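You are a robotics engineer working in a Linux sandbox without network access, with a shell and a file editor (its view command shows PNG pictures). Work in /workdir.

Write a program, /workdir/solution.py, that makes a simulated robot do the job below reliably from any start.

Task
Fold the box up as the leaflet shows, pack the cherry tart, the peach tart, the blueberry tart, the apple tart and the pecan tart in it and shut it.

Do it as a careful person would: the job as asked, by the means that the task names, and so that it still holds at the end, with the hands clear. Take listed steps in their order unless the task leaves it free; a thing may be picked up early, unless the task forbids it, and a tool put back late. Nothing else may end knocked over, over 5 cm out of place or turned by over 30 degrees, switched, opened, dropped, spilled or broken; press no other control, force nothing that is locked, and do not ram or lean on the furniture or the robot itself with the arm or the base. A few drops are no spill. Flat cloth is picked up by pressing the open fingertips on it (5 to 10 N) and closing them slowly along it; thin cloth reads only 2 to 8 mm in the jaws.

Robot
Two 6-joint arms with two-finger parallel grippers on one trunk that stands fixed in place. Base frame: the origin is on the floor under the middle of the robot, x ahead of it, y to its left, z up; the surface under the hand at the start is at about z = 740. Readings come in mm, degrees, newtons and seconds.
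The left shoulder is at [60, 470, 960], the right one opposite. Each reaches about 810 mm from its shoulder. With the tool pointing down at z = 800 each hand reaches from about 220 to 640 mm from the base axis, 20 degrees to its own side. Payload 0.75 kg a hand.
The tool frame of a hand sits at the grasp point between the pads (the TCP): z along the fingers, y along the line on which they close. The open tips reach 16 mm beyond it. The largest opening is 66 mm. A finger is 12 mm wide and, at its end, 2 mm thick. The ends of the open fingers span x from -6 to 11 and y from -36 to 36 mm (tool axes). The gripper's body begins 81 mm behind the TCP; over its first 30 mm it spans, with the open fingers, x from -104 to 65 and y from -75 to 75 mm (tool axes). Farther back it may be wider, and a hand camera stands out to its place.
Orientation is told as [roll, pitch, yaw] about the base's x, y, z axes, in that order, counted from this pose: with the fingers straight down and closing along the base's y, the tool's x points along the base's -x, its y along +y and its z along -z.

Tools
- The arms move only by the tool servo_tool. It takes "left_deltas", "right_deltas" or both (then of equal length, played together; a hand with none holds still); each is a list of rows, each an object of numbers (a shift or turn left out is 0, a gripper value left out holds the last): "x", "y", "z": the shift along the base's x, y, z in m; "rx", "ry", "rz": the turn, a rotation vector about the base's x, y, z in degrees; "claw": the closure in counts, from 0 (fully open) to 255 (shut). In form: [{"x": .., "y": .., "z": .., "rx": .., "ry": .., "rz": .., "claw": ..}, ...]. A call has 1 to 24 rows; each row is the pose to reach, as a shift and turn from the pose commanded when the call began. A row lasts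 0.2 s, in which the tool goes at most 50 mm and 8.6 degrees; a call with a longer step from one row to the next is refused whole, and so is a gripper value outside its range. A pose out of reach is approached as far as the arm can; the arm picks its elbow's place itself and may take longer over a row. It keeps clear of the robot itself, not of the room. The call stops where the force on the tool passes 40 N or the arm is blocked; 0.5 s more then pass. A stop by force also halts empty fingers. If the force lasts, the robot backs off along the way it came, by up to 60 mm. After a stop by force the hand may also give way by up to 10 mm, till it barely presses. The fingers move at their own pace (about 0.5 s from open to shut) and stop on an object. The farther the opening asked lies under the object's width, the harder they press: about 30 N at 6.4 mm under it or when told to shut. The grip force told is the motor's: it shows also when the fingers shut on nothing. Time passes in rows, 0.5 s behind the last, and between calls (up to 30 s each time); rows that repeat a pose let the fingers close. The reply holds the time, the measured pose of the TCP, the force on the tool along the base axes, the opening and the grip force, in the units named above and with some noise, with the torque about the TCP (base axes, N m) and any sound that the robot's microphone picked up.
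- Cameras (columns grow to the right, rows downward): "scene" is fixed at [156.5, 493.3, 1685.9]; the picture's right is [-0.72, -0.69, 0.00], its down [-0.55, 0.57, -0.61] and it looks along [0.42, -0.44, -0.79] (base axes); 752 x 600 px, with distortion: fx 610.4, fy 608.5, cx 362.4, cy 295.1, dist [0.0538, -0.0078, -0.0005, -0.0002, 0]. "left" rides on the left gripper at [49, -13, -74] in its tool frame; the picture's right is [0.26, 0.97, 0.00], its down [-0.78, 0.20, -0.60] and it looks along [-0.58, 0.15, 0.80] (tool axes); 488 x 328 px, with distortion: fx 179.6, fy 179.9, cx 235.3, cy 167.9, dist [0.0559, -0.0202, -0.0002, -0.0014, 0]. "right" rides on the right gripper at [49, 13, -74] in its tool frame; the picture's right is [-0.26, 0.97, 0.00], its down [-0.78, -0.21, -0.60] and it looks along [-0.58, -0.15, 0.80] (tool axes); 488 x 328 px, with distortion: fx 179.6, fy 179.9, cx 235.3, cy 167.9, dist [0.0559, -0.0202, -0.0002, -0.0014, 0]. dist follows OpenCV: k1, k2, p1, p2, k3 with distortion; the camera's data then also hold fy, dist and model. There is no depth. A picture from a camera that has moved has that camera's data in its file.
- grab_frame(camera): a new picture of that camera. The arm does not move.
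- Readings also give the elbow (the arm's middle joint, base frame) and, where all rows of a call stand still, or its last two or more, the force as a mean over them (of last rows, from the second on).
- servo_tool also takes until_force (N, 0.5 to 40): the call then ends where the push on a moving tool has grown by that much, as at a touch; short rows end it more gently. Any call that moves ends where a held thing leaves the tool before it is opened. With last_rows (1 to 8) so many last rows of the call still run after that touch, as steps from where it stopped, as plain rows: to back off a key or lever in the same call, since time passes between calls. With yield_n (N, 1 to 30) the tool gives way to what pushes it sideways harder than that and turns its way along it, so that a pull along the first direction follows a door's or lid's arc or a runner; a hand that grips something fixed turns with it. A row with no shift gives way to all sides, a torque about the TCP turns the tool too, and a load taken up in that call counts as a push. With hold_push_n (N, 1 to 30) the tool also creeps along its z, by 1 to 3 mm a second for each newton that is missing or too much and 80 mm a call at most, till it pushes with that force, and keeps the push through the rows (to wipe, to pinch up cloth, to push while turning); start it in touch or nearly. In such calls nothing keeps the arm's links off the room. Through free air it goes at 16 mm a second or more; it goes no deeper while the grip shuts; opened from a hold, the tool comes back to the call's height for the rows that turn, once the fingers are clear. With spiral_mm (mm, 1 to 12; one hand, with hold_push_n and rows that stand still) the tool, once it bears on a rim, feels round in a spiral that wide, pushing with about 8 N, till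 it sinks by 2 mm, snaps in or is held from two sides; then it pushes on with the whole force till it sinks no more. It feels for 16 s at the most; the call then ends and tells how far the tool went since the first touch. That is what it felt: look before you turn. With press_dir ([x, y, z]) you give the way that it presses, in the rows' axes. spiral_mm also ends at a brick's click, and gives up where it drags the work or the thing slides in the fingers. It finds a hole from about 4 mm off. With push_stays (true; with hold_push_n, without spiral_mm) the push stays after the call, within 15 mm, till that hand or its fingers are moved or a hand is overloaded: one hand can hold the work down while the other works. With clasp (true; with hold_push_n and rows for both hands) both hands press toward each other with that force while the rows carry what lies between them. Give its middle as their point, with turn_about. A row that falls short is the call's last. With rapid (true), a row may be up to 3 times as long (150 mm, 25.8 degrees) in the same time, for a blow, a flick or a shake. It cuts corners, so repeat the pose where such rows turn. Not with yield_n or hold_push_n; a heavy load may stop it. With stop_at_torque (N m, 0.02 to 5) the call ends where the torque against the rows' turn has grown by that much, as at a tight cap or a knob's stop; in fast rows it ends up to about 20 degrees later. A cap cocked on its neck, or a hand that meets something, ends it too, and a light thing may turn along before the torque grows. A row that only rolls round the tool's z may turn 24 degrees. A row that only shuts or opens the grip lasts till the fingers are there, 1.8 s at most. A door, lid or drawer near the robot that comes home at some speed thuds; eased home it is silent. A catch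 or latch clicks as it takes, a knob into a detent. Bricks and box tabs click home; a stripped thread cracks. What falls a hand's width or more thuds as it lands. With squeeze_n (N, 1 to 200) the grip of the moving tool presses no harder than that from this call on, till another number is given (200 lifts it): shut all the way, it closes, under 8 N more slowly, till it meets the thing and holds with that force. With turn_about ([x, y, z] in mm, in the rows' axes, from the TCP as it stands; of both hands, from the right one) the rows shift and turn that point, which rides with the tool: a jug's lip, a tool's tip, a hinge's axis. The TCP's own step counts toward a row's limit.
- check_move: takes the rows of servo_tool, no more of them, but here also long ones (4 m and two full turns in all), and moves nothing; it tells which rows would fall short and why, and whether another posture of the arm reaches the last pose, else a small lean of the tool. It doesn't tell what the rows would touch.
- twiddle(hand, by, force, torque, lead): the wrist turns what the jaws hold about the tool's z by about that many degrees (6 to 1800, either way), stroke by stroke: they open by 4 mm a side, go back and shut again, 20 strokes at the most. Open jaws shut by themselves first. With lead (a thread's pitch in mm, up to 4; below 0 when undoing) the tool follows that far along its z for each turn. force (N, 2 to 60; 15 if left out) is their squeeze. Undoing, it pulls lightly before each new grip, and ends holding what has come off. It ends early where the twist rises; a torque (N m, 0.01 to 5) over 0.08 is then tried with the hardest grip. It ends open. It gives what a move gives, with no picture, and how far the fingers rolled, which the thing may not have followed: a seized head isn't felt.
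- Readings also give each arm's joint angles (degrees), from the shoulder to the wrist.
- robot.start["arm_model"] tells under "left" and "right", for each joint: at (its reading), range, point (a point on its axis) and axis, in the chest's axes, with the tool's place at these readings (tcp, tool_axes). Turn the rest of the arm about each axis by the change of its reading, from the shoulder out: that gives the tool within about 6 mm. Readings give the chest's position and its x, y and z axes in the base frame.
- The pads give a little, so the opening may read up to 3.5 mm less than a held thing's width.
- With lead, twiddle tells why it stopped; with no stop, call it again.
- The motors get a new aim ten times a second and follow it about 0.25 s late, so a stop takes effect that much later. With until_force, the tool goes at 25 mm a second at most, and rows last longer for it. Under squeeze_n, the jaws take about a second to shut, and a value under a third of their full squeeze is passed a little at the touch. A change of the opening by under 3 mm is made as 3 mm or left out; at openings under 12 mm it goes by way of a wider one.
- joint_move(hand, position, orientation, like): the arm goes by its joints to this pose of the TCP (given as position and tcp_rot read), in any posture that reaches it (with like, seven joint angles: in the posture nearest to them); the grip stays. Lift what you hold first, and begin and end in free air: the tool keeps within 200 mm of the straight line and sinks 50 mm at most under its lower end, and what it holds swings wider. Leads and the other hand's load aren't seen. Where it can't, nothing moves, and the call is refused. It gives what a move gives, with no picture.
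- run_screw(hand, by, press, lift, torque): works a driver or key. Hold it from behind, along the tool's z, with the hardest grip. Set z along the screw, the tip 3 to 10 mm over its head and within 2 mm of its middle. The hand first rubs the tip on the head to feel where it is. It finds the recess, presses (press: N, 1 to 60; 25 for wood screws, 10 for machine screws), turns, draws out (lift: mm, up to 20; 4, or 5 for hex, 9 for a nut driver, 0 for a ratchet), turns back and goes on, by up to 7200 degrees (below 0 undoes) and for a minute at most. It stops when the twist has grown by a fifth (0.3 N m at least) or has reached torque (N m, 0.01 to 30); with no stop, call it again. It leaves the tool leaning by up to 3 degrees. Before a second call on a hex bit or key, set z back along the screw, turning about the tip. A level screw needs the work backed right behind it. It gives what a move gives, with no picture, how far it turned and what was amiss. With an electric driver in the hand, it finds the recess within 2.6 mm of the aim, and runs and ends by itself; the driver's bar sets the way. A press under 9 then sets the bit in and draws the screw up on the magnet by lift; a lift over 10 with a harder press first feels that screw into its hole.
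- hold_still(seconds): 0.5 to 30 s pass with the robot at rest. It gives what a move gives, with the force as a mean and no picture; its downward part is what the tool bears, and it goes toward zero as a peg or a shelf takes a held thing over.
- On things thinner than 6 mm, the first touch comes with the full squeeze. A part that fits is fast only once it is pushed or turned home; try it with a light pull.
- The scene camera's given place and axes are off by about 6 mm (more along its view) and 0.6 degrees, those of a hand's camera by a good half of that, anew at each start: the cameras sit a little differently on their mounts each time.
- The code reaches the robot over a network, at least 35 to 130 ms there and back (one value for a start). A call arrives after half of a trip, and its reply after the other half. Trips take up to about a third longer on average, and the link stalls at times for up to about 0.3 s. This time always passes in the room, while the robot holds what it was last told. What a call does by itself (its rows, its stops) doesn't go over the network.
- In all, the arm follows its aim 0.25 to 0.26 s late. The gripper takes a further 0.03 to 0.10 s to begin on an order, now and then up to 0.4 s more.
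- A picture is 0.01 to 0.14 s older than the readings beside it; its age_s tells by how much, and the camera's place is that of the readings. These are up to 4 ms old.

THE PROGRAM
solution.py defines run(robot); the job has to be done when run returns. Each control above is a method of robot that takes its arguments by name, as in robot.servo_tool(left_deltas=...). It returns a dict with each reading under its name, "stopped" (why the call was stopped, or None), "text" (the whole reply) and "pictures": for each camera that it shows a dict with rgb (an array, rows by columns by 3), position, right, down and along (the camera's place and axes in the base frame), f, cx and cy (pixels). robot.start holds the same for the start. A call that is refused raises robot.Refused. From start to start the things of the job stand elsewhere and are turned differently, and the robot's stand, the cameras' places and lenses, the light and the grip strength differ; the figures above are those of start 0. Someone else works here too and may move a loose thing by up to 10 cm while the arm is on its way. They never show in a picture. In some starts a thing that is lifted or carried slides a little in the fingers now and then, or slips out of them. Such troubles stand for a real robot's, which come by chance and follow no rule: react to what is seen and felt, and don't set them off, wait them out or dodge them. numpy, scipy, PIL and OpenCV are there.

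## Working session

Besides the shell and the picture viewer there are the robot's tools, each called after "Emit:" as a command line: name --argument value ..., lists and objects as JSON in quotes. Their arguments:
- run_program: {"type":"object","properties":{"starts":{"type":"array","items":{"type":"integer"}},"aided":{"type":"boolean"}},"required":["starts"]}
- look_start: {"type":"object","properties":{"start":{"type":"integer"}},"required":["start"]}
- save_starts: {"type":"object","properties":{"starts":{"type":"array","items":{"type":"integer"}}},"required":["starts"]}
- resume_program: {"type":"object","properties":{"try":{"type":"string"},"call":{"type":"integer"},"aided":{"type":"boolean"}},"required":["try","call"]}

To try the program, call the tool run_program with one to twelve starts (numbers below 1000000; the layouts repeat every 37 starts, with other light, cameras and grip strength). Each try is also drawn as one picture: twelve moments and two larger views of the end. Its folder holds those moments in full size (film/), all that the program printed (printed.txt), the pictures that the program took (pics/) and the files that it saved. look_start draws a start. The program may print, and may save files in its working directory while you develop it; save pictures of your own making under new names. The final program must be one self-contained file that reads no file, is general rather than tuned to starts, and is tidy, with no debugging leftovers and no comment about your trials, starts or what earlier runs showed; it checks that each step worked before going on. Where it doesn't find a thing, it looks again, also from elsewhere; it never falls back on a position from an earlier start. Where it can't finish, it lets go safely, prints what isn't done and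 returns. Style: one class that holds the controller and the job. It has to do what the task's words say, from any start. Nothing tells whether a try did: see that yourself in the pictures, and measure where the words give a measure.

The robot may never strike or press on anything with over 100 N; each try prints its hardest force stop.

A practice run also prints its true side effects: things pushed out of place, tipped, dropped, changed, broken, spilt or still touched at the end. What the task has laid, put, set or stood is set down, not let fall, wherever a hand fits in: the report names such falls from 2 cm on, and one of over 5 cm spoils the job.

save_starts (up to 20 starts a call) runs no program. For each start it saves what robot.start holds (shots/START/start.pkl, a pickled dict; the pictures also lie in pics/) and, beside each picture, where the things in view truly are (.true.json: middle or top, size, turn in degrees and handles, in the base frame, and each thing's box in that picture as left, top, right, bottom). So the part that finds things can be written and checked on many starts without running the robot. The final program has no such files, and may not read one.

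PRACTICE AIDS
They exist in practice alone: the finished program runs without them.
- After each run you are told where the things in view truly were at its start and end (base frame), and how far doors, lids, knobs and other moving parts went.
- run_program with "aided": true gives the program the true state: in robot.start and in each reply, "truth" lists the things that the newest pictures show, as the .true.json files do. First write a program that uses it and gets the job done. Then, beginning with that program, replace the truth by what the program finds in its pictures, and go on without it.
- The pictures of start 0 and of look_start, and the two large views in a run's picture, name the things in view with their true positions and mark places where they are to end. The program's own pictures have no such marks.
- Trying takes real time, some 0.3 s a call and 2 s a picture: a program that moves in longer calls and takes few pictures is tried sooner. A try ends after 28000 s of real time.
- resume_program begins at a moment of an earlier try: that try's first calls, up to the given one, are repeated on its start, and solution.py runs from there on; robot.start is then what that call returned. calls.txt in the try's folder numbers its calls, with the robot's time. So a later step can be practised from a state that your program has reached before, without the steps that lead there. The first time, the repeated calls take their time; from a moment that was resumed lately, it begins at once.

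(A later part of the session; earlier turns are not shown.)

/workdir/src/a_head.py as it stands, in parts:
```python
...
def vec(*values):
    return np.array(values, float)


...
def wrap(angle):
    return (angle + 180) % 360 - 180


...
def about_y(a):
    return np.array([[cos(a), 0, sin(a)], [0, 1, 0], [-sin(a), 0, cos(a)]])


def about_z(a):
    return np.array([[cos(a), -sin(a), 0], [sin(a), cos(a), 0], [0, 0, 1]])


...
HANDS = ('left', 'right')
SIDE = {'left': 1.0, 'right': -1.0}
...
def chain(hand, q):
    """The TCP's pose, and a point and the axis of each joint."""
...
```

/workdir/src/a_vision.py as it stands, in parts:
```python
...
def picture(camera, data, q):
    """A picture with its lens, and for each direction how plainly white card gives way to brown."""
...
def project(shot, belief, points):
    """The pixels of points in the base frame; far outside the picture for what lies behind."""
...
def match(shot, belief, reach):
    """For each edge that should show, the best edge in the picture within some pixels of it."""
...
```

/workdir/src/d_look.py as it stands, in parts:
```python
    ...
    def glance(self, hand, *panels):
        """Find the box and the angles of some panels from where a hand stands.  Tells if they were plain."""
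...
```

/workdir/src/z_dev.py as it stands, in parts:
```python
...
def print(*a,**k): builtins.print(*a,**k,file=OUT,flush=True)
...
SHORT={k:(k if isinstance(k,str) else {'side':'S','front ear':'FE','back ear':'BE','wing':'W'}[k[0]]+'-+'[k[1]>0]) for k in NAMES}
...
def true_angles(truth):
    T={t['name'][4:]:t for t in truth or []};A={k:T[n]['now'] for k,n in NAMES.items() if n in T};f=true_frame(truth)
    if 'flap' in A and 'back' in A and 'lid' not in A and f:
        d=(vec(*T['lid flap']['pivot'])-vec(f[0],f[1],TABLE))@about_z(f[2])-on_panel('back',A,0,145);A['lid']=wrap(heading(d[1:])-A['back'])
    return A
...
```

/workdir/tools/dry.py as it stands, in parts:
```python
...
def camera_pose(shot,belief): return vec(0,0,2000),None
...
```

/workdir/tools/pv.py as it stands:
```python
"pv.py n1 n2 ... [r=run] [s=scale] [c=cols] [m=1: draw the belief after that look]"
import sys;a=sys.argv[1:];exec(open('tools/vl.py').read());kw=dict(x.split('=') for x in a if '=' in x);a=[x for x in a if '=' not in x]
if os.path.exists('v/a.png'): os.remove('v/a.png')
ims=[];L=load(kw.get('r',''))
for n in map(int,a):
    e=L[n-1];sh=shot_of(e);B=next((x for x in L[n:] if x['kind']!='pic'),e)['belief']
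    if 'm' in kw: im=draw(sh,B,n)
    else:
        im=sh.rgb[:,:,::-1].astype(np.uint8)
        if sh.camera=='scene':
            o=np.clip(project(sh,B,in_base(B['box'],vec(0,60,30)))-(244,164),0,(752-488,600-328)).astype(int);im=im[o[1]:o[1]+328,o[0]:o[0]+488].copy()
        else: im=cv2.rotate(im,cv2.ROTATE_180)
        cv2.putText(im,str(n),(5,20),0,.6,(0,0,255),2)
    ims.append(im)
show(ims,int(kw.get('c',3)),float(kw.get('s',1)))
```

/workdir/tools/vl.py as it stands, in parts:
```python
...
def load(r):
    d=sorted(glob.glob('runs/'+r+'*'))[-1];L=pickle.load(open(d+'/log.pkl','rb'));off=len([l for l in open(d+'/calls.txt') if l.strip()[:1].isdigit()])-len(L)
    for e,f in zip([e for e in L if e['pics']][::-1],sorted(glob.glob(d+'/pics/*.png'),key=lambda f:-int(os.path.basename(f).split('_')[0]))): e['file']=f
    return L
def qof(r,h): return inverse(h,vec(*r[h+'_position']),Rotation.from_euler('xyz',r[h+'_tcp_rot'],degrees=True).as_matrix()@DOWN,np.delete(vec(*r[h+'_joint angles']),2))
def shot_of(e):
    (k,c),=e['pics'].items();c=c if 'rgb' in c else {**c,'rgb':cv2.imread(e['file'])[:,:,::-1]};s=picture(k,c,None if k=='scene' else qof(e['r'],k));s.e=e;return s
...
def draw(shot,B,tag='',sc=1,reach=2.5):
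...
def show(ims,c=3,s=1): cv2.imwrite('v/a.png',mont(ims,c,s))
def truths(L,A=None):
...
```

View /workdir/v/a.png

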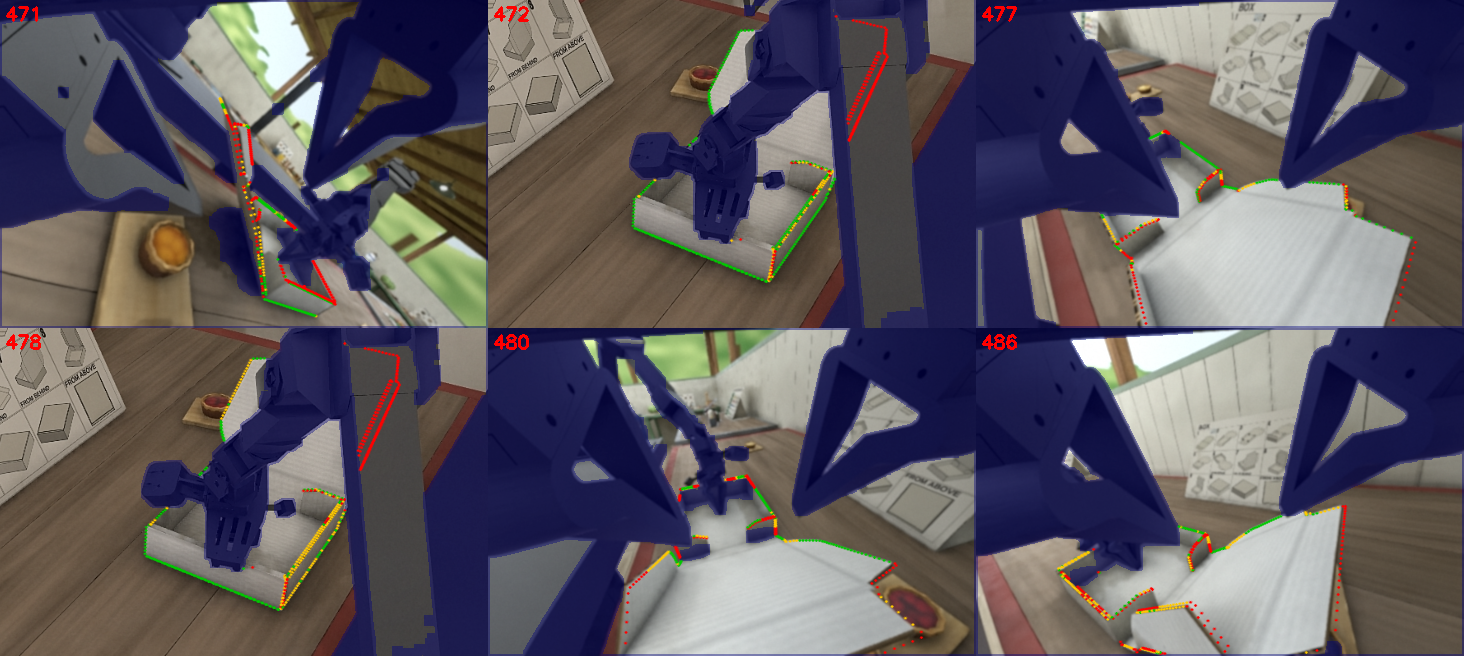

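View /workdir/runs/061_start4/film.png

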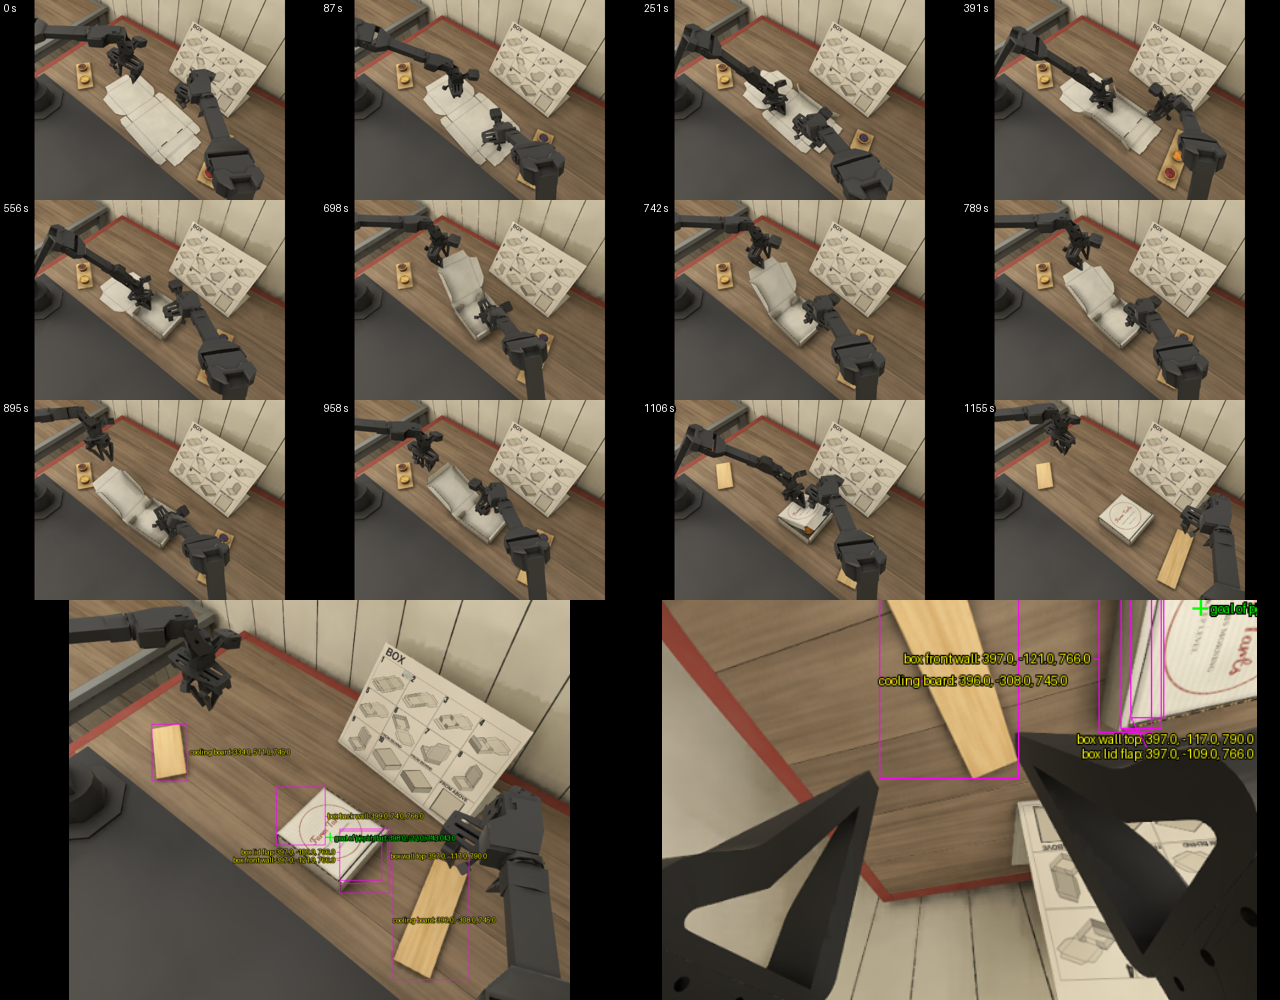

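```bash
cd /workdir && cat tools/lg.py; python3 tools/lg.py 061_start3 401 430 all; python3 tools/lg.py 061_start8 354 378 all
```

```text
"lg.py run a b : calls with aim, error, force, opening"
import sys;a=sys.argv[1:];exec(open('tools/vl.py').read());L=load(a[0]);np.set_printoptions(precision=0,suppress=True)
prev=None
for i in range(int(a[1])-1,min(int(a[2]),len(L))):
    e=L[i];B=e['belief'];o=[]
    if e['kind']=='pic': continue
    for h in HANDS:
        A=e['arms'][h]
        if prev is None or np.abs(A['goal'][0]-prev['arms'][h]['goal'][0]).max()>.01 or A['opening']!=prev['arms'][h]['opening'] or np.abs(A['force']-prev['arms'][h]['force']).max()>.01 or 'all' in a:
            p,R=forward(h,qof(e['r'],h)+B['bias',h]);M=about_z(B['box'][2]);g=A['goal'][0]+A['goal'][1]@TIP
            o.append(f"{h[0]} {(g-vec(*B['box'][:2],740))@M} err {((p+R@TIP-g)@M).round(1).tolist()} F {vec(*e['r'][h+'_force'])@M} op {A['opening']:.0f}/{e['r'][h+'_opening']} g {e['r'][h+'_grasp_force']}")
    prev=e
    if o and(len(a)<4 or a[3]=='all' or a[3] in e['where']): print(i+1,e['where'],*o)
402 roll_front:1173 l [   0. -196.   59.] err [-0.2, -0.1, 0.0] F [-2. -0.  2.] op 24/23.9 g 0.2 r [ 2. 52.  4.] err [1.2, 3.7, -2.4] F [-1.  0. 16.] op 0/0.0 g 26.3
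403 roll_front:1174 l [  -0. -111.   80.] err [-1.7, -1.2, -0.8] F [ 5. -3.  1.] op 24/23.9 g 0.2 r [ 2. 52.  4.] err [1.2, 3.7, -2.5] F [-1.  0. 17.] op 0/0.0 g 26.3
404 roll_front:1184 l [  0. -91.  20.] err [-3.1, 15.4, 26.1] F [ 5. -5.  9.] op 35/51.7 g 3.2 r [ 2. 52.  4.] err [1.2, 3.8, -2.5] F [-1.  1. 16.] op 0/0.0 g 26.0
405 roll_front:1184 l [  0. -91.  20.] err [-2.0, 0.3, -0.2] F [ 4. -2.  3.] op 35/35.3 g 1.2 r [ 2. 52.  4.] err [1.3, 3.7, -2.5] F [-0. -0. 16.] op 0/0.0 g 25.3
406 roll_front:1187 l [  0. -97.  21.] err [-2.2, -0.1, 1.9] F [ 2. -3.  0.] op 19/19.4 g 0.1 r [ 2. 52.  4.] err [1.2, 3.5, -1.9] F [-2. -1.  2.] op 0/0.0 g 25.5
407 roll_front:1187 l [ -2. -97.  23.] err [1.0, 1.0, 0.2] F [ 3. -1. -1.] op 19/19.4 g 0.9 r [ 3. 56.  2.] err [1.5, 1.8, -0.0] F [-3. -5. 14.] op 0/0.0 g 25.6
408 roll_front:1187 l [  0. -97.  21.] err [0.0, 1.3, 0.1] F [ 1. -0.  4.] op 19/19.4 g 1.1 r [ 3. 56.  2.] err [1.8, 2.1, -0.1] F [-3. -4. 13.] op 0/0.0 g 25.7
409 roll_front:1188 l [  0. -97.  21.] err [0.6, 1.0, -0.5] F [ 4. -3.  5.] op 0/16.0 g 12.6 r [ 3. 56.  2.] err [1.9, 2.2, -0.1] F [-3. -2. 14.] op 0/0.0 g 25.8
410 roll_front:1189 l [ -0. -93.  25.] err [1.1, 0.0, -3.8] F [-7.  6. -4.] op 0/8.7 g 18.7 r [ 3. 56.  2.] err [2.1, 2.2, -0.1] F [-2. -2. 14.] op 0/0.0 g 25.8
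411 roll_front:1190 l [ -0. -93.  21.] err [1.1, 0.1, -0.0] F [-0.  1. 17.] op 0/8.7 g 18.1 r [ 3. 56.  2.] err [2.1, 2.3, -0.2] F [-5. -5. 12.] op 0/0.0 g 25.5
412 release:820 l [  1. -93.  21.] err [4.9, -2.8, -8.4] F [-1.  1. -3.] op 40/39.5 g 0.0 r [ 3. 56.  2.] err [2.3, 2.3, -0.2] F [-4. -3. 16.] op 0/0.0 g 26.1
413 release:821 l [  1. -93.  21.] err [4.8, -2.6, -8.2] F [-0.  1. -5.] op 40/39.5 g 0.0 r [ 3. 56.  2.] err [2.4, 2.3, -0.2] F [-4. -3. 14.] op 0/0.0 g 25.3
414 roll_front:1192 l [ -0. -92.  64.] err [0.1, 1.2, -2.4] F [ 2. -1. -4.] op 40/39.5 g 0.1 r [ 3. 56.  2.] err [2.4, 2.4, -0.2] F [-3. -3. 14.] op 0/0.0 g 25.8
415 inspect:904 l [ -0. -92. 130.] err [-0.7, 1.6, -5.1] F [ 0. -1. -4.] op 40/39.5 g 0.1 r [ 3. 56.  2.] err [2.4, 2.4, -0.2] F [-3. -1. 14.] op 0/0.0 g 25.2
416 inspect:904 l [ -0. -92. 130.] err [-0.3, 1.5, -4.2] F [-4.  4. -1.] op 40/39.5 g 0.0 r [ 3. 56.  2.] err [2.4, 2.4, -0.2] F [-2. -3. 14.] op 0/0.0 g 25.2
417 inspect:904 l [  11. -111.  130.] err [-0.9, 0.1, -0.2] F [-6.  4. -1.] op 66/65.7 g 0.0 r [ 3. 56.  2.] err [2.5, 2.5, -0.2] F [-2. -2. 14.] op 0/0.0 g 25.9
420 seat_front:1199 l [ -0. -89.  90.] err [1.5, 0.0, -1.0] F [ 4. -4. -0.] op 0/0.0 g 25.6 r [-0. 54.  2.] err [2.6, 2.5, -0.2] F [-3. -3. 15.] op 0/0.0 g 26.1
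421 seat_front:1199 l [ -0. -89.  60.] err [1.7, 0.9, 0.4] F [-2.  2.  1.] op 0/0.0 g 25.5 r [-0. 54.  2.] err [2.6, 2.5, -0.2] F [-3. -2. 15.] op 0/0.0 g 25.8
422 seat_front:1200 l [ -0. -89.  52.] err [1.5, 1.9, 0.5] F [-1.  1.  4.] op 0/0.0 g 25.6 r [-0. 54.  2.] err [2.6, 2.5, -0.2] F [-2. -3. 14.] op 0/0.0 g 25.7
423 seat_front:1201 l [ -0. -89.  52.] err [1.5, 2.1, -0.2] F [-7.  4. 29.] op 0/0.0 g 25.8 r [-0. 54.  2.] err [2.6, 2.5, -0.2] F [-4. -5. 12.] op 0/0.0 g 25.8
424 let_up:814 l [  1. -87.  52.] err [1.5, 0.4, 0.3] F [ 2. -3. -1.] op 0/0.0 g 26.0 r [-0. 54.  2.] err [2.7, 2.6, -0.2] F [-2.  1. 15.] op 0/0.0 g 25.9
425 let_up:815 l [  1. -87.  65.] err [0.5, 1.4, 0.8] F [ 1. -1. -5.] op 0/0.0 g 26.2 r [-0. 54.  2.] err [2.7, 2.6, -0.2] F [-3. -1. 15.] op 0/0.0 g 25.7
426 inspect:904 l [  1. -87. 130.] err [0.8, 0.5, 0.5] F [ 1.  0. -3.] op 0/0.0 g 26.3 r [-0. 54.  2.] err [2.7, 2.6, -0.2] F [-2. -2. 14.] op 0/0.0 g 25.4
427 inspect:904 l [  11. -111.  130.] err [-0.4, -0.6, 0.2] F [-5.  5. -1.] op 66/66.1 g 0.0 r [-0. 54.  2.] err [2.8, 2.6, -0.4] F [-3. -0. 15.] op 0/0.0 g 25.4
430 release:820 l [  10. -114.  130.] err [-0.1, -0.4, 0.2] F [-4.  4. -2.] op 66/66.1 g 0.0 r [-0. 53.  2.] err [2.9, 2.7, -0.3] F [-2. -1. 15.] op 0/0.0 g 25.5
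355 roll_front:1173 l [   0. -196.   59.] err [0.3, -0.1, 0.4] F [-1. -1.  2.] op 24/23.9 g 0.1 r [ 3. 52.  4.] err [-1.4, 2.7, -0.6] F [-2. -2. 18.] op 0/0.0 g 25.3
356 roll_front:1174 l [   0. -111.   80.] err [-2.2, -1.6, -0.2] F [ 5. -3.  1.] op 24/23.6 g 0.0 r [ 3. 52.  4.] err [-1.4, 2.8, -0.6] F [-2. -1. 18.] op 0/0.0 g 24.7
357 roll_front:1184 l [ -0. -91.  20.] err [-3.1, 15.3, 26.9] F [ 3. -3.  8.] op 35/51.1 g 2.4 r [ 3. 52.  4.] err [-1.4, 2.8, -0.6] F [-1. -2. 18.] op 0/0.0 g 24.9
358 roll_front:1184 l [ -0. -91.  20.] err [-2.8, 0.4, 1.8] F [ 3. -2.  5.] op 35/34.4 g 0.6 r [ 3. 52.  4.] err [-1.3, 2.8, -0.6] F [-3. -1. 17.] op 0/0.0 g 25.3
359 roll_front:1187 l [ -0. -97.  21.] err [-1.6, 2.9, 1.9] F [-6.  7. -1.] op 19/20.1 g 10.3 r [ 3. 52.  4.] err [-1.2, 2.8, -0.6] F [-1. -2. 19.] op 0/0.0 g 24.2
360 roll_front:1188 l [ -0. -97.  21.] err [-1.5, 0.7, 2.7] F [-2.  4. -4.] op 0/14.9 g 12.3 r [ 3. 52.  4.] err [-1.1, 2.8, -0.6] F [-0. -1. 17.] op 0/0.0 g 25.3
361 roll_front:1189 l [ -0. -93.  25.] err [-1.4, -1.2, 0.1] F [-6.  4. -3.] op 0/9.0 g 11.6 r [ 3. 52.  4.] err [-1.1, 2.8, -0.6] F [-1. -1. 18.] op 0/0.0 g 25.1
362 roll_front:1190 l [ -0. -93.  21.] err [-1.4, -0.6, 2.4] F [-1.  1. 17.] op 0/9.0 g 11.6 r [ 3. 52.  4.] err [-1.2, 2.8, -0.6] F [-3. -4. 16.] op 0/0.0 g 25.2
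363 release:820 l [ -1. -94.  23.] err [-0.4, -0.3, 0.5] F [-0. -0. -3.] op 40/40.0 g 0.0 r [ 3. 52.  4.] err [-1.1, 2.8, -0.6] F [-1. -0. 19.] op 0/0.0 g 24.4
364 release:821 l [ -1. -94.  23.] err [-0.6, -0.4, 1.1] F [-0.  0. -4.] op 40/40.0 g 0.1 r [ 3. 52.  4.] err [-1.0, 2.8, -0.6] F [-1.  0. 19.] op 0/0.0 g 25.0
365 roll_front:1192 l [ -0. -92.  64.] err [-0.7, 0.2, 0.7] F [ 0. -0. -4.] op 40/40.0 g 0.0 r [ 3. 52.  4.] err [-1.0, 2.8, -0.6] F [-1. -1. 19.] op 0/0.0 g 24.8
366 inspect:904 l [ -0. -92. 130.] err [0.1, -0.7, 0.1] F [-1. -0. -4.] op 40/40.0 g 0.1 r [ 3. 52.  4.] err [-1.0, 2.8, -0.6] F [-2. -0. 18.] op 0/0.0 g 24.5
367 inspect:904 l [  11. -111.  130.] err [0.4, 0.8, -0.8] F [-6.  3. -3.] op 66/66.0 g 0.1 r [ 3. 52.  4.] err [-0.7, 2.8, -0.6] F [-1. -1. 17.] op 0/0.0 g 24.2
370 seat_front:1199 l [  0. -89.  90.] err [-0.2, 0.7, 0.6] F [ 4. -4.  0.] op 0/0.0 g 25.7 r [ 2. 52.  4.] err [-0.7, 2.8, -0.6] F [-1. -2. 17.] op 0/0.0 g 24.9
371 seat_front:1199 l [ -0. -89.  60.] err [0.5, 1.7, 0.6] F [-0. -0.  3.] op 0/0.0 g 25.1 r [ 2. 52.  4.] err [-0.7, 2.8, -0.6] F [-2.  0. 18.] op 0/0.0 g 24.8
372 seat_front:1200 l [ -0. -89.  52.] err [0.9, 1.4, 0.6] F [-1.  0.  6.] op 0/0.0 g 25.8 r [ 2. 52.  4.] err [-0.7, 2.8, -0.6] F [-2. -2. 18.] op 0/0.0 g 25.0
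373 seat_front:1201 l [ -0. -89.  52.] err [0.9, 2.0, -0.5] F [-9.  7. 25.] op 0/0.0 g 26.0 r [ 2. 52.  4.] err [-0.7, 2.7, -0.6] F [-4. -5. 16.] op 0/0.0 g 25.0
374 let_up:814 l [  1. -87.  52.] err [1.8, 0.0, -0.8] F [ 4. -4.  0.] op 0/0.0 g 25.9 r [ 2. 52.  4.] err [-0.7, 2.8, -0.7] F [-1.  1. 20.] op 0/0.0 g 25.3
375 let_up:815 l [  1. -87.  65.] err [0.8, 1.4, 1.4] F [-1.  1. -4.] op 0/0.0 g 26.0 r [ 2. 52.  4.] err [-0.6, 2.8, -0.6] F [-1. -0. 20.] op 0/0.0 g 24.8
376 inspect:904 l [  1. -87. 130.] err [1.3, 1.1, -0.2] F [-1. -0. -3.] op 0/0.0 g 25.5 r [ 2. 52.  4.] err [-0.6, 2.8, -0.6] F [-1.  0. 18.] op 0/0.0 g 24.9
377 inspect:904 l [  11. -111.  130.] err [0.5, 0.7, -0.6] F [-5.  4. -1.] op 66/66.0 g 0.1 r [ 2. 52.  4.] err [-0.6, 2.8, -0.6] F [-2. -1. 19.] op 0/0.0 g 24.8
```

```bash
cd /workdir && python3 tools/pv.py 413 414 420 421 522 523 r=061_start4 m=1; python3 tools/lg.py 061_start4 400 414 | cut -c1-200;  python3 tools/lg.py 061_start23 140 150 all | cut -c1-220; python3 - <<'E'
import pickle
L=pickle.load(open('runs/061_start3/log.pkl','rb'));print(L[405]['r']['text'][:900])
L=pickle.load(open('runs/061_start23/log.pkl','rb'));print(L[147]['r']['text'][:900])
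E
```

```text
401 squeeze_wing:1273 l [-93. 362. 149.] err [-2.6, -43.2, 32.6] F [ 0. -1.  2.] op 66/65.8 g 0.1 r [ 1. -6.  4.] err [0.5, -2.4, -0.8] F [ 3.  3. 18.] op 0/0.0 g 24.6
403 squeeze_wing:1274 l [-93. 230. 145.] err [0.9, -0.8, 1.2] F [-0.  1. -4.] op 66/65.8 g 0.1
404 squeeze_wing:1275 l [-63. 232. 142.] err [-1.9, -0.1, -0.7] F [1. 2. 1.] op 13/11.8 g 3.4
405 squeeze_wing:1275 l [-65. 232. 141.] err [-0.7, -1.0, -0.0] F [ 0. -3. -2.] op 13/11.8 g 2.8 r [ 2. -9.  3.] err [-1.4, -1.9, -0.1] F [ 4.  7. 14.] op 0/0.0 g 25.0
406 squeeze_wing:1275 l [-63. 232. 142.] err [-2.4, -1.2, -0.8] F [-1. -1. -3.] op 13/11.8 g 2.6
408 squeeze_wing:1277 l [-91. 267.  97.] err [0.4, -0.4, -1.0] F [-5. -1.  2.] op 66/64.0 g 0.1
409 squeeze_wing:1279 l [-91. 359. 153.] err [0.4, -0.7, 0.1] F [-1. -1. -3.] op 66/64.0 g 0.1
410 inspect:904 l [-91. 359. 192.] err [0.5, 0.1, -0.4] F [-1. -0. -4.] op 66/64.0 g 0.1
412 inspect:904 l [ -9. 231. 192.] err [3.9, 8.1, 14.5] F [-5.  9.  8.] op 66/64.2 g 0.0
140 overfold_side:1106 l [-100. -142.   70.] err [-2.4, -1.2, 0.7] F [ 0.  0. -4.] op 0/0.0 g 21.5 r [ 0. 45.  4.] err [0.8, -1.2, 1.1] F [-3. -2. 16.] op 0/0.0 g 21.2
141 overfold_side:1106 l [-111.  -60.   74.] err [0.3, -0.0, -0.1] F [ 7. -3.  1.] op 66/66.1 g 0.0 r [ 0. 45.  4.] err [0.9, -1.2, 1.0] F [-3. -3. 17.] op 0/0.0 g 20.8
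144 overfold_side:1106 l [-111.  -60.    8.] err [2.1, -0.6, 1.2] F [-1.  1.  1.] op 66/66.1 g 0.1 r [-3. 46.  4.] err [0.9, -1.1, 1.0] F [-3. -2. 17.] op 0/0.0 g 21.5
145 overfold_side:1107 l [-104.  -60.    8.] err [0.3, 1.6, 4.7] F [-10.   3.  -3.] op 66/66.1 g 0.1 r [-3. 46.  4.] err [1.0, -1.1, 1.0] F [-3. -2. 18.] op 0/0.0 g 21.2
146 overfold_side:1108 l [-72. -60.  40.] err [-20.3, 0.7, -10.5] F [-11.   3.  -4.] op 66/66.1 g 0.2 r [-3. 46.  4.] err [1.9, -1.0, 1.0] F [-1. -2. 19.] op 0/0.0 g 21.4
147 overfold_side:1108 l [-72. -60.  40.] err [-0.1, 0.3, 1.6] F [-9.  2. -3.] op 66/66.1 g 0.1 r [-3. 46.  4.] err [2.3, -1.0, 1.0] F [-0. -1. 19.] op 0/0.0 g 21.8
148 overfold_side:1109 l [-31. -60.  28.] err [-6.5, 0.3, 13.4] F [ 2. -1. -1.] op 66/66.1 g 0.1 r [-3. 46.  4.] err [2.9, -1.7, 2.7] F [2. 2. 0.] op 0/0.0 g 0.2
149 overfold_side:1109 l [-37. -60.  41.] err [-0.1, 0.1, 0.2] F [ 1. -1. -0.] op 66/66.1 g 0.1 r [-0. 44.  7.] err [2.8, 2.2, -1.6] F [-4. -4. 11.] op 0/0.0 g 0.0
150 release:820 l [-37. -60.  41.] err [-0.3, -0.0, 0.8] F [ 3. -1. -1.] op 66/66.1 g 0.1 r [-0. 44.  7.] err [2.9, 2.3, -1.7] F [-4. -5. 14.] op 0/0.0 g 0.0
time_s: 615.2
left_position: [403.2, 183.0, 777.8]
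left_tcp_rot: [19.6, 0.3, -0.8]
left_force: [-2.1, 2.8, 0.2]
left_ft_torque: [-0.13, -0.1, -0.02]
left_opening: 19.4
left_grasp_force: 0.1
left_joint angles: [45.9, 42.9, 0.0, 82.3, -14.4, 69.7, 51.8]
left_elbow: [232.9, 292.0, 1139.0]
right_position: [391.9, 25.6, 754.5]
right_tcp_rot: [34.1, -4.4, -7.3]
right_force: [1.8, 1.1, 1.8]
right_ft_torque: [-0.06, 0.07, 0.11]
right_opening: 0.0
right_grasp_force: 25.5
right_joint angles: [51.7, 48.4, 0.0, 82.0, 38.6, 22.2, 25.0]
right_elbow: [224.0, -263.3, 1114.1]
left joints allow a turn about the tool's z of: [220.0, -120.0]
chest position: [0.1, -0.0, 960.1]
chest axes: [[1.0, 0.0, 0.0], [0.0, 1.0, 0.0], [0.0, 0.0, 1.0]]
stopped in row 10 (left hand): the held thing left the tool; the commanded pose is now the measured one
time_s: 208.8
left_position: [405.4, 180.9, 803.5]
left_tcp_rot: [-6.9, -27.7, -79.4]
left_force: [-2.2, 0.7, -0.7]
left_ft_torque: [-0.04, -0.09, 0.03]
left_opening: 66.1
left_grasp_force: 0.1
left_joint angles: [28.9, 28.3, 0.0, 108.0, 43.0, 39.3, -85.1]
left_elbow: [230.0, 376.1, 1196.1]
right_position: [366.6, 60.6, 754.7]
right_tcp_rot: [32.8, -3.1, -2.1]
right_force: [-1.3, -2.0, 0.2]
right_ft_torque: [0.11, -0.08, -0.06]
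right_opening: 0.0
right_grasp_force: 0.2
right_joint angles: [55.2, 51.7, 0.0, 74.4, 32.8, 28.1, 30.7]
right_elbow: [214.9, -245.9, 1099.1]
left joints allow a turn about the tool's z of: [90.0, -260.0]
chest position: [0.1, 0.0, 960.0]
chest axes: [[1.0, 0.0, 0.0], [0.0, 1.0, 0.0], [0.0, 0.0, 1.0]]
stops so far: 1, the hardest at 40 N
stopped in row 12 (right hand): the force on the tool passed its limit at 40 N (the readings are from after the stop); the comman
```

View /workdir/v/a.png

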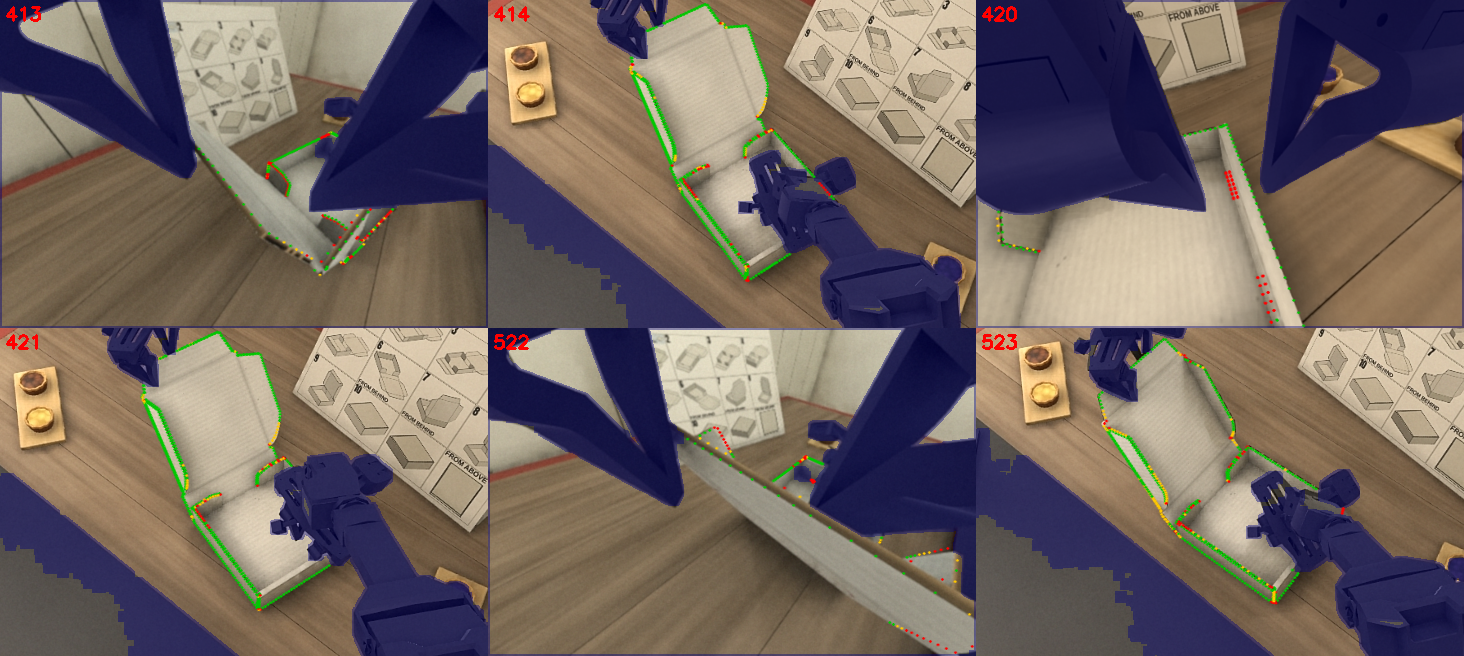

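```bash
cd /workdir && cat tools/dry.py tools/all.sh; for r in 060_start0 060_start16 061_start4 061_start8 061_start23 061_start3; do echo $r; python3 tools/lg.py $r 1 320 all | grep -A1 -E "overfold_side:(1109|110[0-9]).*\[ *-?(2|3)[0-9]\. +-6" | grep -v "^--" | cut -c1-200 | head -5; done
```

```text
"dry run of the job on an ideal robot: reach, row limits, clearances.  dry.py [d=dx,dy,dyaw] starts"
import sys,pickle,os,glob,traceback,numpy as np
sys.path.insert(0,'/workdir/tools');from lay import layouts
src=''.join(open(f).read() for f in sorted(glob.glob('/workdir/src/[a-y]_*.py'))).replace("hand cannot reach its place')","hand cannot reach its place', asked.round())")
exec(compile(src,'solution.py','exec'));LEAF=pickle.load(open('/workdir/v/leaf.pkl','rb'));LAY=layouts()
from scipy.spatial import cKDTree
kw=dict(a.split('=') for a in sys.argv[1:] if '=' in a);OFF=vec(*map(float,kw.get('d','0,0,0').split(',')))
def boxpts(lo,hi,d=14):
    ax=[np.linspace(a,b,max(2,int((b-a)/d)+2)) for a,b in zip(lo,hi)];P=np.stack(np.meshgrid(*ax),-1).reshape(-1,3)
    return P[((P==lo)|(P==hi)).any(1)]
BODY={h:np.vstack([boxpts((-32,-75,-115),(32,75,-78)),boxpts((-25,-25,-200),(25,25,-115)),boxpts((-112,-25,-125),(-60,25,-80)),boxpts((-60,-15,-140),(-25,15,-110)),boxpts((38,-12-13*SIDE[h],-95),(65,12-13*SIDE[h],-72))]) for h in HANDS}
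FING=vec(*[(x,y,16-75*t) for t in np.linspace(0,1,10) for x in (-2-16*t,3,8+20*t) for y in (0,2+26*t)])
def handpts(h,op): return np.vstack([BODY[h],FING+(0,op/2,0),(FING+(0,op/2,0))*(1,-1,1)])
LIM=dict(z=5,m=1,w=8,b=3,g=20,l=12,t=12,c=4)
class Mock:
    Refused=ValueError
    def __init__(s,n):
        s.start=start=pickle.load(open(f'/workdir/shots/{n}/start.pkl','rb'));s.q={h:np.delete(vec(*start[h+'_joint angles']),2) for h in HANDS};s.c={h:forward(h,s.q[h]-slack(h,s.q[h])[0]) for h in HANDS};s.op={h:66 for h in HANDS};s.t=0;s.n=0;s.found={}
        C=LEAF[n];s.leaf=(C[0],np.array([unit(C[1]-C[0]),unit(C[3]-C[0]),np.cross(unit(C[1]-C[0]),unit(C[3]-C[0]))]).T)
        s.tarts={k[:-5]:vec(*t['centre']) for k,t in LAY[n].items() if k.endswith('tart')}
        if n==36: s.tarts.update(cherry=vec(330,-560,760),peach=vec(370,-480,760))
    def rep(s):
        r=dict(stopped=None,text='',time_s=round(s.t,1),pictures={})
        for h in HANDS:
            q=s.q[h];p,R=forward(h,q)
            r.update({h+'_joint angles':list(np.insert(q,2,0)),h+'_position':list(p),h+'_tcp_rot':list(Rotation.from_matrix(R@DOWN).as_euler('xyz',degrees=True)),h+'_force':[0,0,0],h+'_opening':s.op[h],h+'_grasp_force':0})
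        return r
    def chk(s,hands):
        W={};m=lambda k,v:s.worst.__setitem__(k,min(s.worst.get(k,999),round(v)));j=s.job
        for h in HANDS:
            qa=inverse(h,*s.c[h],s.q[h]);sag,f=slack(h,qa);q=np.clip(s.q[h],qa+sag-f,qa+sag+f);s.q[h]=q
            p,R,P,_=chain(h,q);loc=handpts(h,s.op[h]);w=loc@R.T+p;W[h]=np.vstack([w,np.linspace(P[2],P[3],20)])
            if h not in hands: continue
            body=loc[:,2]<-50
            m('z'+h[0],w[body,2].min()-740);m('m'+h[0],min((qa-JOINT_MIN).min(),(JOINT_MAX-qa).min()));m('w'+h[0],abs(qa[4]));m('beam'+h[0],np.maximum(w[:,0]-165,w[:,2]-875).min())
            l=(w-s.leaf[0])@s.leaf[1];m('leaf'+h[0],(np.linalg.norm(l-np.clip(l,0,(421,302,0)),axis=1)).min())
            for t in j.tarts.values():
                d=w-t;m('tart'+h[0],np.hypot(np.maximum(np.hypot(*d[:,:2].T)-25,0),np.maximum(d[:,2]-10,0)).min())
        if np.linalg.norm(W['left'][0]-W['right'][0])<500: m('gap',cKDTree(W['left']).query(W['right'])[0].min())
    def done(s):
        fr=[f for f in traceback.extract_stack() if f.filename=='solution.py' and f.name not in('call','send','play','move','swing','travel','<genexpr>','<listcomp>','anchor','run','attempt','follow','steps','approach','press','hold','achieve')]
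        for k,v in s.worst.items():
            if v<LIM[k[0]] and not(k[0]=='z' and fr[-1].name=='let_up'):
                key=f'{fr[-1].name}:{k}';s.found[key]=min(s.found.get(key,999),v)
        return s.rep()
    def joint_move(s,hand,position,orientation,like=None):
        s.n+=1;s.worst={};s.c[hand]=(vec(*position),Rotation.from_euler('xyz',orientation,degrees=True).as_matrix()@DOWN);s.q[hand]=np.delete(vec(*like),2);s.chk([hand]);s.t+=1;return s.done()
    def servo_tool(s,left_deltas=None,right_deltas=None,**kw):
        s.n+=1;s.worst={};c0=dict(s.c);D={h:d for h,d in (('left',left_deltas),('right',right_deltas)) if d};N=len(list(D.values())[0])
        for i in range(N):
            for h,d in D.items():
                g=lambda *k:vec(*[d[i].get(x,0) for x in k]);new=(c0[h][0]+1000*g('x','y','z'),turn(g('rx','ry','rz'))@c0[h][1])
                if np.linalg.norm(new[0]-s.c[h][0])>50 or np.linalg.norm(rotvec(new[1]@s.c[h][1].T))>8.6: print(s.n,'ROW TOO LONG',h,i)
                s.c[h]=new;s.op[h]=66*(1-d[i]['claw']/255)
            if (N-1-i)%2==0: s.chk(D)
            s.t+=.2
        s.t+=.6;return s.done()
    def hold_still(s,seconds): s.n+=1;s.t+=seconds;return s.rep()
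def calibrate(shots,nominal,central):
    b=LAY[N]['box'];return {**nominal,'box':vec(*b['centre'][:2],b['yaw'])},0
def sight_tarts(shot,belief,middle,reach): return [(1,k,t) for k,t in M.tarts.items() if np.abs(t-middle).max()<reach]
def measure_tart(shot,belief,name,middle): return 1,middle,middle
def camera_pose(shot,belief): return vec(0,0,2000),None
class Dry(BoxJob):
    def shoot(s,camera): s.robot.pics=getattr(s.robot,'pics',0)+1;return SimpleNamespace(camera=camera)
    def glance(s,hand,*panels): s.shoot(hand);s.shoot(hand);return True
    def holds_tart(s,hand): return s.arms[hand].opening==0
    def count_in(s,hand,name): s.packed[name]=s.aimed(hand,HELD)[:2];return True
    def choose_lane(s,*a): super().choose_lane(*a);s.sites=getattr(s,'sites',[])+[int(s.lane)]
    def shift(s,x,y,k): super().shift(*vec(x,y,k)+OFF)
    def achieve(s,name,step,panels):
        try: step();return True
        except RuntimeError as e:
            fr=[f for f in traceback.extract_tb(e.__traceback__) if f.name not in('run','move','play','command','<dictcomp>','send','swing','steps','attempt','travel','follow')][-1]
            s.robot.found[f'EXC {fr.name}:{src.split(chr(10))[fr.lineno-1].strip()[:70]}']=e.args[-1];return False
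import builtins
for N in [int(a) for a in sys.argv[1:] if '=' not in a] or range(37):
    M=Mock(N);j=Dry(M);M.job=j;print=lambda *a:None;j.run();print=builtins.print
    print(N,j.sites,*([M.n,M.pics,round(M.t)] if 'v' in kw else []),' '.join(f'{k}={v}' for k,v in M.found.items()),flush=True)
#!/bin/bash
cd /workdir; (python3 tools/dry.py "$@" $(seq 0 2 36) > /tmp/d0 & python3 tools/dry.py "$@" $(seq 1 2 36) > /tmp/d1; wait); sort -n /tmp/d0 /tmp/d1 | grep -v '\] $' | cut -c1-220
060_start0
126 overfold_side:1104 l [-31. -60.  28.] err [6.8, 3.1, 4.2] F [-11.  -0.  10.] op 66/65.9 g 0.9 r [-1. 44.  4.] err [2.4, -1.6, 0.6] F [-0. -1. 21.] op 0/0.0 g 22.8
127 overfold_side:1106 l [-31. -60.  28.] err [11.7, 2.6, -0.8] F [-9. -1.  8.] op 66/65.9 g 0.6 r [-1. 44.  4.] err [3.1, -1.7, 0.7] F [ 1.  1. 20.] op 0/0.0 g 23.0
128 overfold_side:1107 l [-75. -60.  84.] err [-1.0, -0.2, 0.9] F [-0.  1. -3.] op 66/65.9 g 0.0 r [-1. 44.  4.] err [3.1, -1.7, 0.7] F [ 1. -0. 19.] op 0/0.0 g 22.5
213 overfold_side:1104 l [ 31. -60.  28.] err [-3.4, -4.2, 0.5] F [15. -4. 15.] op 66/65.9 g 0.4 r [-2. 45.  4.] err [-3.0, 1.6, 0.6] F [-4. -3. 16.] op 0/0.0 g 23.0
214 overfold_side:1106 l [ 31. -60.  28.] err [-7.1, -4.2, -2.2] F [11. -0.  8.] op 66/65.9 g 0.4 r [-2. 45.  4.] err [-3.7, 2.2, 0.7] F [-5. -3. 17.] op 0/0.0 g 22.3
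060_start16
146 overfold_side:1104 l [-31. -60.  28.] err [7.2, 3.2, 4.6] F [-8. -3. 14.] op 66/66.0 g 0.3 r [-1. 43.  4.] err [2.6, -1.4, -0.7] F [-1.  0. 17.] op 0/0.0 g 16.3
147 overfold_side:1106 l [-31. -60.  28.] err [13.9, 2.6, -2.4] F [-7. -0.  6.] op 66/66.0 g 0.3 r [-1. 43.  4.] err [3.4, -1.6, -0.8] F [ 1.  1. 19.] op 0/0.0 g 15.6
148 overfold_side:1107 l [-75. -60.  84.] err [-0.3, 0.5, 1.1] F [-2.  1. -3.] op 66/66.0 g 0.1 r [-1. 43.  4.] err [3.4, -1.6, -0.8] F [ 1. -0. 18.] op 0/0.0 g 16.0
231 overfold_side:1104 l [ 31. -60.  28.] err [-5.7, -5.3, 1.5] F [16. -6. 15.] op 66/66.0 g 1.0 r [-0. 45.  4.] err [-3.6, 3.2, -0.8] F [-4. -1. 16.] op 0/0.0 g 15.8
232 overfold_side:1106 l [ 31. -60.  28.] err [-9.0, -5.6, -1.1] F [11. -2.  8.] op 66/66.0 g 0.9 r [-0. 45.  4.] err [-4.5, 3.5, -0.7] F [-3. -1. 16.] op 0/0.0 g 15.9
061_start4
125 overfold_side:1109 l [ 0. 45.  4.] err [-0.6, -1.6, 0.5] F [-2.  2. 21.] op 0/0.0 g 24.7 r [ 31. -60.  28.] err [-7.0, 1.8, 3.9] F [13. -1. 12.] op 66/66.0 g 0.5
126 overfold_side:1111 l [ 0. 45.  4.] err [-1.0, -1.8, 0.5] F [-3.  2. 20.] op 0/0.0 g 26.1 r [ 31. -60.  28.] err [-14.2, 1.6, -2.8] F [ 8. -2.  7.] op 66/66.0 g 0.8
209 overfold_side:1109 l [-1. 46.  4.] err [5.1, 1.7, 0.7] F [ 2. -1. 16.] op 0/0.0 g 25.1 r [-31. -60.  28.] err [7.3, -5.5, 0.4] F [-16.  -8.  14.] op 66/66.0 g 0.7
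210 overfold_side:1111 l [-1. 46.  4.] err [5.6, 2.1, 0.9] F [ 3. -1. 17.] op 0/0.0 g 25.4 r [-31. -60.  28.] err [11.0, -5.7, -2.7] F [-11.  -1.   8.] op 66/66.0 g 1.0
061_start8
148 overfold_side:1109 l [-31. -60.  28.] err [7.4, 3.9, 5.3] F [-5. -5. 17.] op 66/66.0 g 0.2 r [-2. 42.  4.] err [3.8, 0.8, -0.9] F [-4. -3. 18.] op 0/0.0 g 24.9
149 overfold_side:1111 l [-31. -60.  28.] err [13.8, 3.8, -2.8] F [-6. -1.  7.] op 66/66.0 g 0.0 r [-2. 42.  4.] err [4.3, 1.0, -0.9] F [-2. -1. 19.] op 0/0.0 g 24.7
234 overfold_side:1109 l [ 31. -60.  28.] err [-5.2, -3.4, 1.2] F [16. -5. 15.] op 66/66.0 g 0.6 r [-4. 43.  4.] err [-1.8, 3.8, -0.9] F [-4. -6. 18.] op 0/0.0 g 24.6
235 overfold_side:1111 l [ 31. -60.  28.] err [-8.3, -3.7, -0.5] F [10. -0.  8.] op 66/66.0 g 0.5 r [-4. 43.  4.] err [-2.2, 4.3, -0.8] F [-6. -3. 17.] op 0/0.0 g 24.8
061_start23
148 overfold_side:1109 l [-31. -60.  28.] err [-6.5, 0.3, 13.4] F [ 2. -1. -1.] op 66/66.1 g 0.1 r [-3. 46.  4.] err [2.9, -1.7, 2.7] F [2. 2. 0.] op 0/0.0 g 0.2
149 overfold_side:1109 l [-37. -60.  41.] err [-0.1, 0.1, 0.2] F [ 1. -1. -0.] op 66/66.1 g 0.1 r [-0. 44.  7.] err [2.8, 2.2, -1.6] F [-4. -4. 11.] op 0/0.0 g 0.0
150 release:820 l [-37. -60.  41.] err [-0.3, -0.0, 0.8] F [ 3. -1. -1.] op 66/66.1 g 0.1 r [-0. 44.  7.] err [2.9, 2.3, -1.7] F [-4. -5. 14.] op 0/0.0 g 0.0
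217 overfold_side:1109 l [-31. -60.  28.] err [5.5, 3.3, 3.1] F [-11.  -2.  12.] op 66/66.1 g 0.1 r [ 1. 44.  4.] err [3.1, -1.0, 0.9] F [-2. -3. 19.] op 0/0.0 g 22.3
218 overfold_side:1111 l [-31. -60.  28.] err [11.4, 2.5, -2.7] F [-9. -0.  7.] op 66/66.1 g 0.0 r [ 1. 44.  4.] err [3.9, -1.0, 0.8] F [-0. -1. 19.] op 0/0.0 g 23.0
061_start3
169 overfold_side:1109 l [-31. -60.  28.] err [9.7, 6.0, 6.4] F [-6. -2. 15.] op 66/66.1 g 0.1 r [-2. 44.  4.] err [5.1, -0.0, -2.4] F [ 0.  1. 16.] op 0/0.0 g 25.7
170 overfold_side:1111 l [-31. -60.  28.] err [15.0, 5.9, -0.6] F [-5.  1.  7.] op 66/66.1 g 0.4 r [-2. 44.  4.] err [5.2, -0.1, -2.4] F [ 2.  2. 19.] op 0/0.0 g 25.5
285 overfold_side:1109 l [ 31. -60.  28.] err [-5.1, -3.9, 1.2] F [15. -4. 15.] op 66/66.1 g 0.2 r [ 2. 40.  4.] err [2.0, 2.1, -2.4] F [-4. -2. 14.] op 0/0.0 g 26.2
286 overfold_side:1111 l [ 31. -60.  28.] err [-9.0, -4.4, -0.9] F [11. -1.  9.] op 66/66.1 g 0.3 r [ 2. 40.  4.] err [1.4, 2.9, -2.5] F [-4. -2. 16.] op 0/0.0 g 25.3
```

```bash
cd /workdir
cat tools/sub.py; cat > tools/gb.py <<'E'
"gb.py runs.. [only=a,b] [all=1]: replay the logged glances with the present vision; prints those that fail or are off"
import sys,re;a=sys.argv[1:];exec(open('tools/vl.py').read());kw=dict(x.split('=') for x in a if '=' in x);a=[x for x in a if '=' not in x]
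exec('class G:\n'+open('src/d_look.py').read())
LONG={v:k for k,v in SHORT.items()}
def shot_at(e):
    (k,c),=e['pics'].items();c={**c,'rgb':cv2.imread(e['file'])[:,:,::-1]};s=picture(k,c,{h:qof(e['r'],h) for h in HANDS});s.e=e;return s
class Bench(G):
    def belief(s): return s.B
    def shoot(s,camera): return s.shots[camera=='scene']
    def set_frame(s,*b): s.box=vec(*b)
_track=track;SH=[]
def track(*x):
    r=_track(*x);SH.append(r[1]);Bench.last=r[0];return r
for run in a:
    L=load(run);d=sorted(glob.glob('runs/'+run+'*'))[-1];T=truths(L);offs=[];out=[];t0=time.time();shares=[]
    for line in open(d+'/out.txt'):
        m=re.match(r'\[(\d+) (\w) (\w+)\]',line)
        if not m or 'only' in kw and m[1] not in kw['only'].split(','): continue
        n=int(m[1]);e=L[n-1];b=Bench();b.B=e['belief'];b.box=b.B['box'];b.angles=b.B;b.shots=[shot_at(e),shot_at(L[n])]
        panels=e.get('panels') if 'panels' in e else [LONG[x] for x,y in re.findall(r' ([\w+-]+)=(-?\d+)',line) if m[3] not in('hold','slide_tray','put','overfold_side_') and not(x=='flap' and m[3]=='inspect' and y=='0')]
        SH.clear();ok=b.glance(b.shots[0].camera,*panels);A=true_angles(e['truth']+L[n]['truth']);t=T.get(n+1);shares.append(SH[-1])
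        off=vec(*((t['box']-b.box)[:2]),wrap(t['box'][2]-b.box[2])) if t else np.zeros(3);offs.append(off)
        err={SHORT[p]:(round(b.angles[p]),round(A[p])) for p in panels if p in A and p!='top' and abs(A[p]-b.angles[p])>3.5}
        out.append((n,m[3],ok,np.round(SH,2),off,err,[SHORT[p] for p in panels]))
        if 'only' in kw: out[-1]+=([draw(s,Bench.last,n,1) for s in b.shots],)
    med=np.median(offs,0)
    print(run,len(out),'glances; share q10/q50',np.percentile(shares,[10,50]),'s/glance %.2f'%((time.time()-t0)/len(out)))
    for n,w,ok,sh,off,err,panels,*_ in out:
        if 'only' in kw or not ok or err or np.abs(off-med).max()>3 or len(sh)>1: print('  ',n,w,'' if ok else 'FAIL',sh,(off-med).round(1),panels,err or '')
    if 'only' in kw: show([im for o in out for im in o[-1]],int(kw.get('c',4)),float(kw.get('s',.8)))
E
cat > /tmp/arm.py <<'E'
import sys;exec(open('tools/vl.py').read())
ims=[]
for run,n in (('061_start8',472),('061_start8',102),('061_start4',414),('061_start23',534),('061_start3',363),('061_start3',240)):
    L=load(run);e=L[n-1];sh=shot_of(e);B=e['belief'];im=sh.rgb[:,:,::-1].astype(np.uint8).copy()
    for h in HANDS:
        q=qof(e['r'],h);p,R,P,A=chain(h,q);up=about_z(-SIDE[h]*q[0])@about_y(q[1])
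        pts=[P[0],P[0]+up@vec(0,0,300),P[2],P[3],P[3]+R[:,2]*110]
        eye=camera_pose(sh,B)[0]
        for a,b in zip(pts,pts[1:]):
            for c in np.linspace(a,b,6):
                u=project(sh,B,c);r=45*sh.lens[0,0]/((c-eye)@camera_pose(sh,B)[1][:,2]);cv2.circle(im,tuple(map(int,u)),int(r),(0,255,0),1)
    ims.append(im)
show(ims,3,.65)
E
python3 /tmp/arm.py
```

```text
def sub(f,a,b,n=1):
    f='/workdir/'+f;s=open(f).read();assert a in s,(f,a);s=s.replace(a,b) if n==0 else s.replace(a,b,n);open(f,'w').write(s)
def method(f,name,text):
    "replace a method (or function) by new text"
    import re
    f='/workdir/'+f;s=open(f).read();m=re.search(r'^( *)def '+name+r'\(',s,re.M);ind=m[1]
    e=re.search(r'\n+(?= {0,%d}[^ \n])'%len(ind),s[m.end():]);end=m.end()+e.start() if e else len(s.rstrip())
    s=s[:m.start()]+text.strip('\n')+s[end:];open(f,'w').write(s)
```

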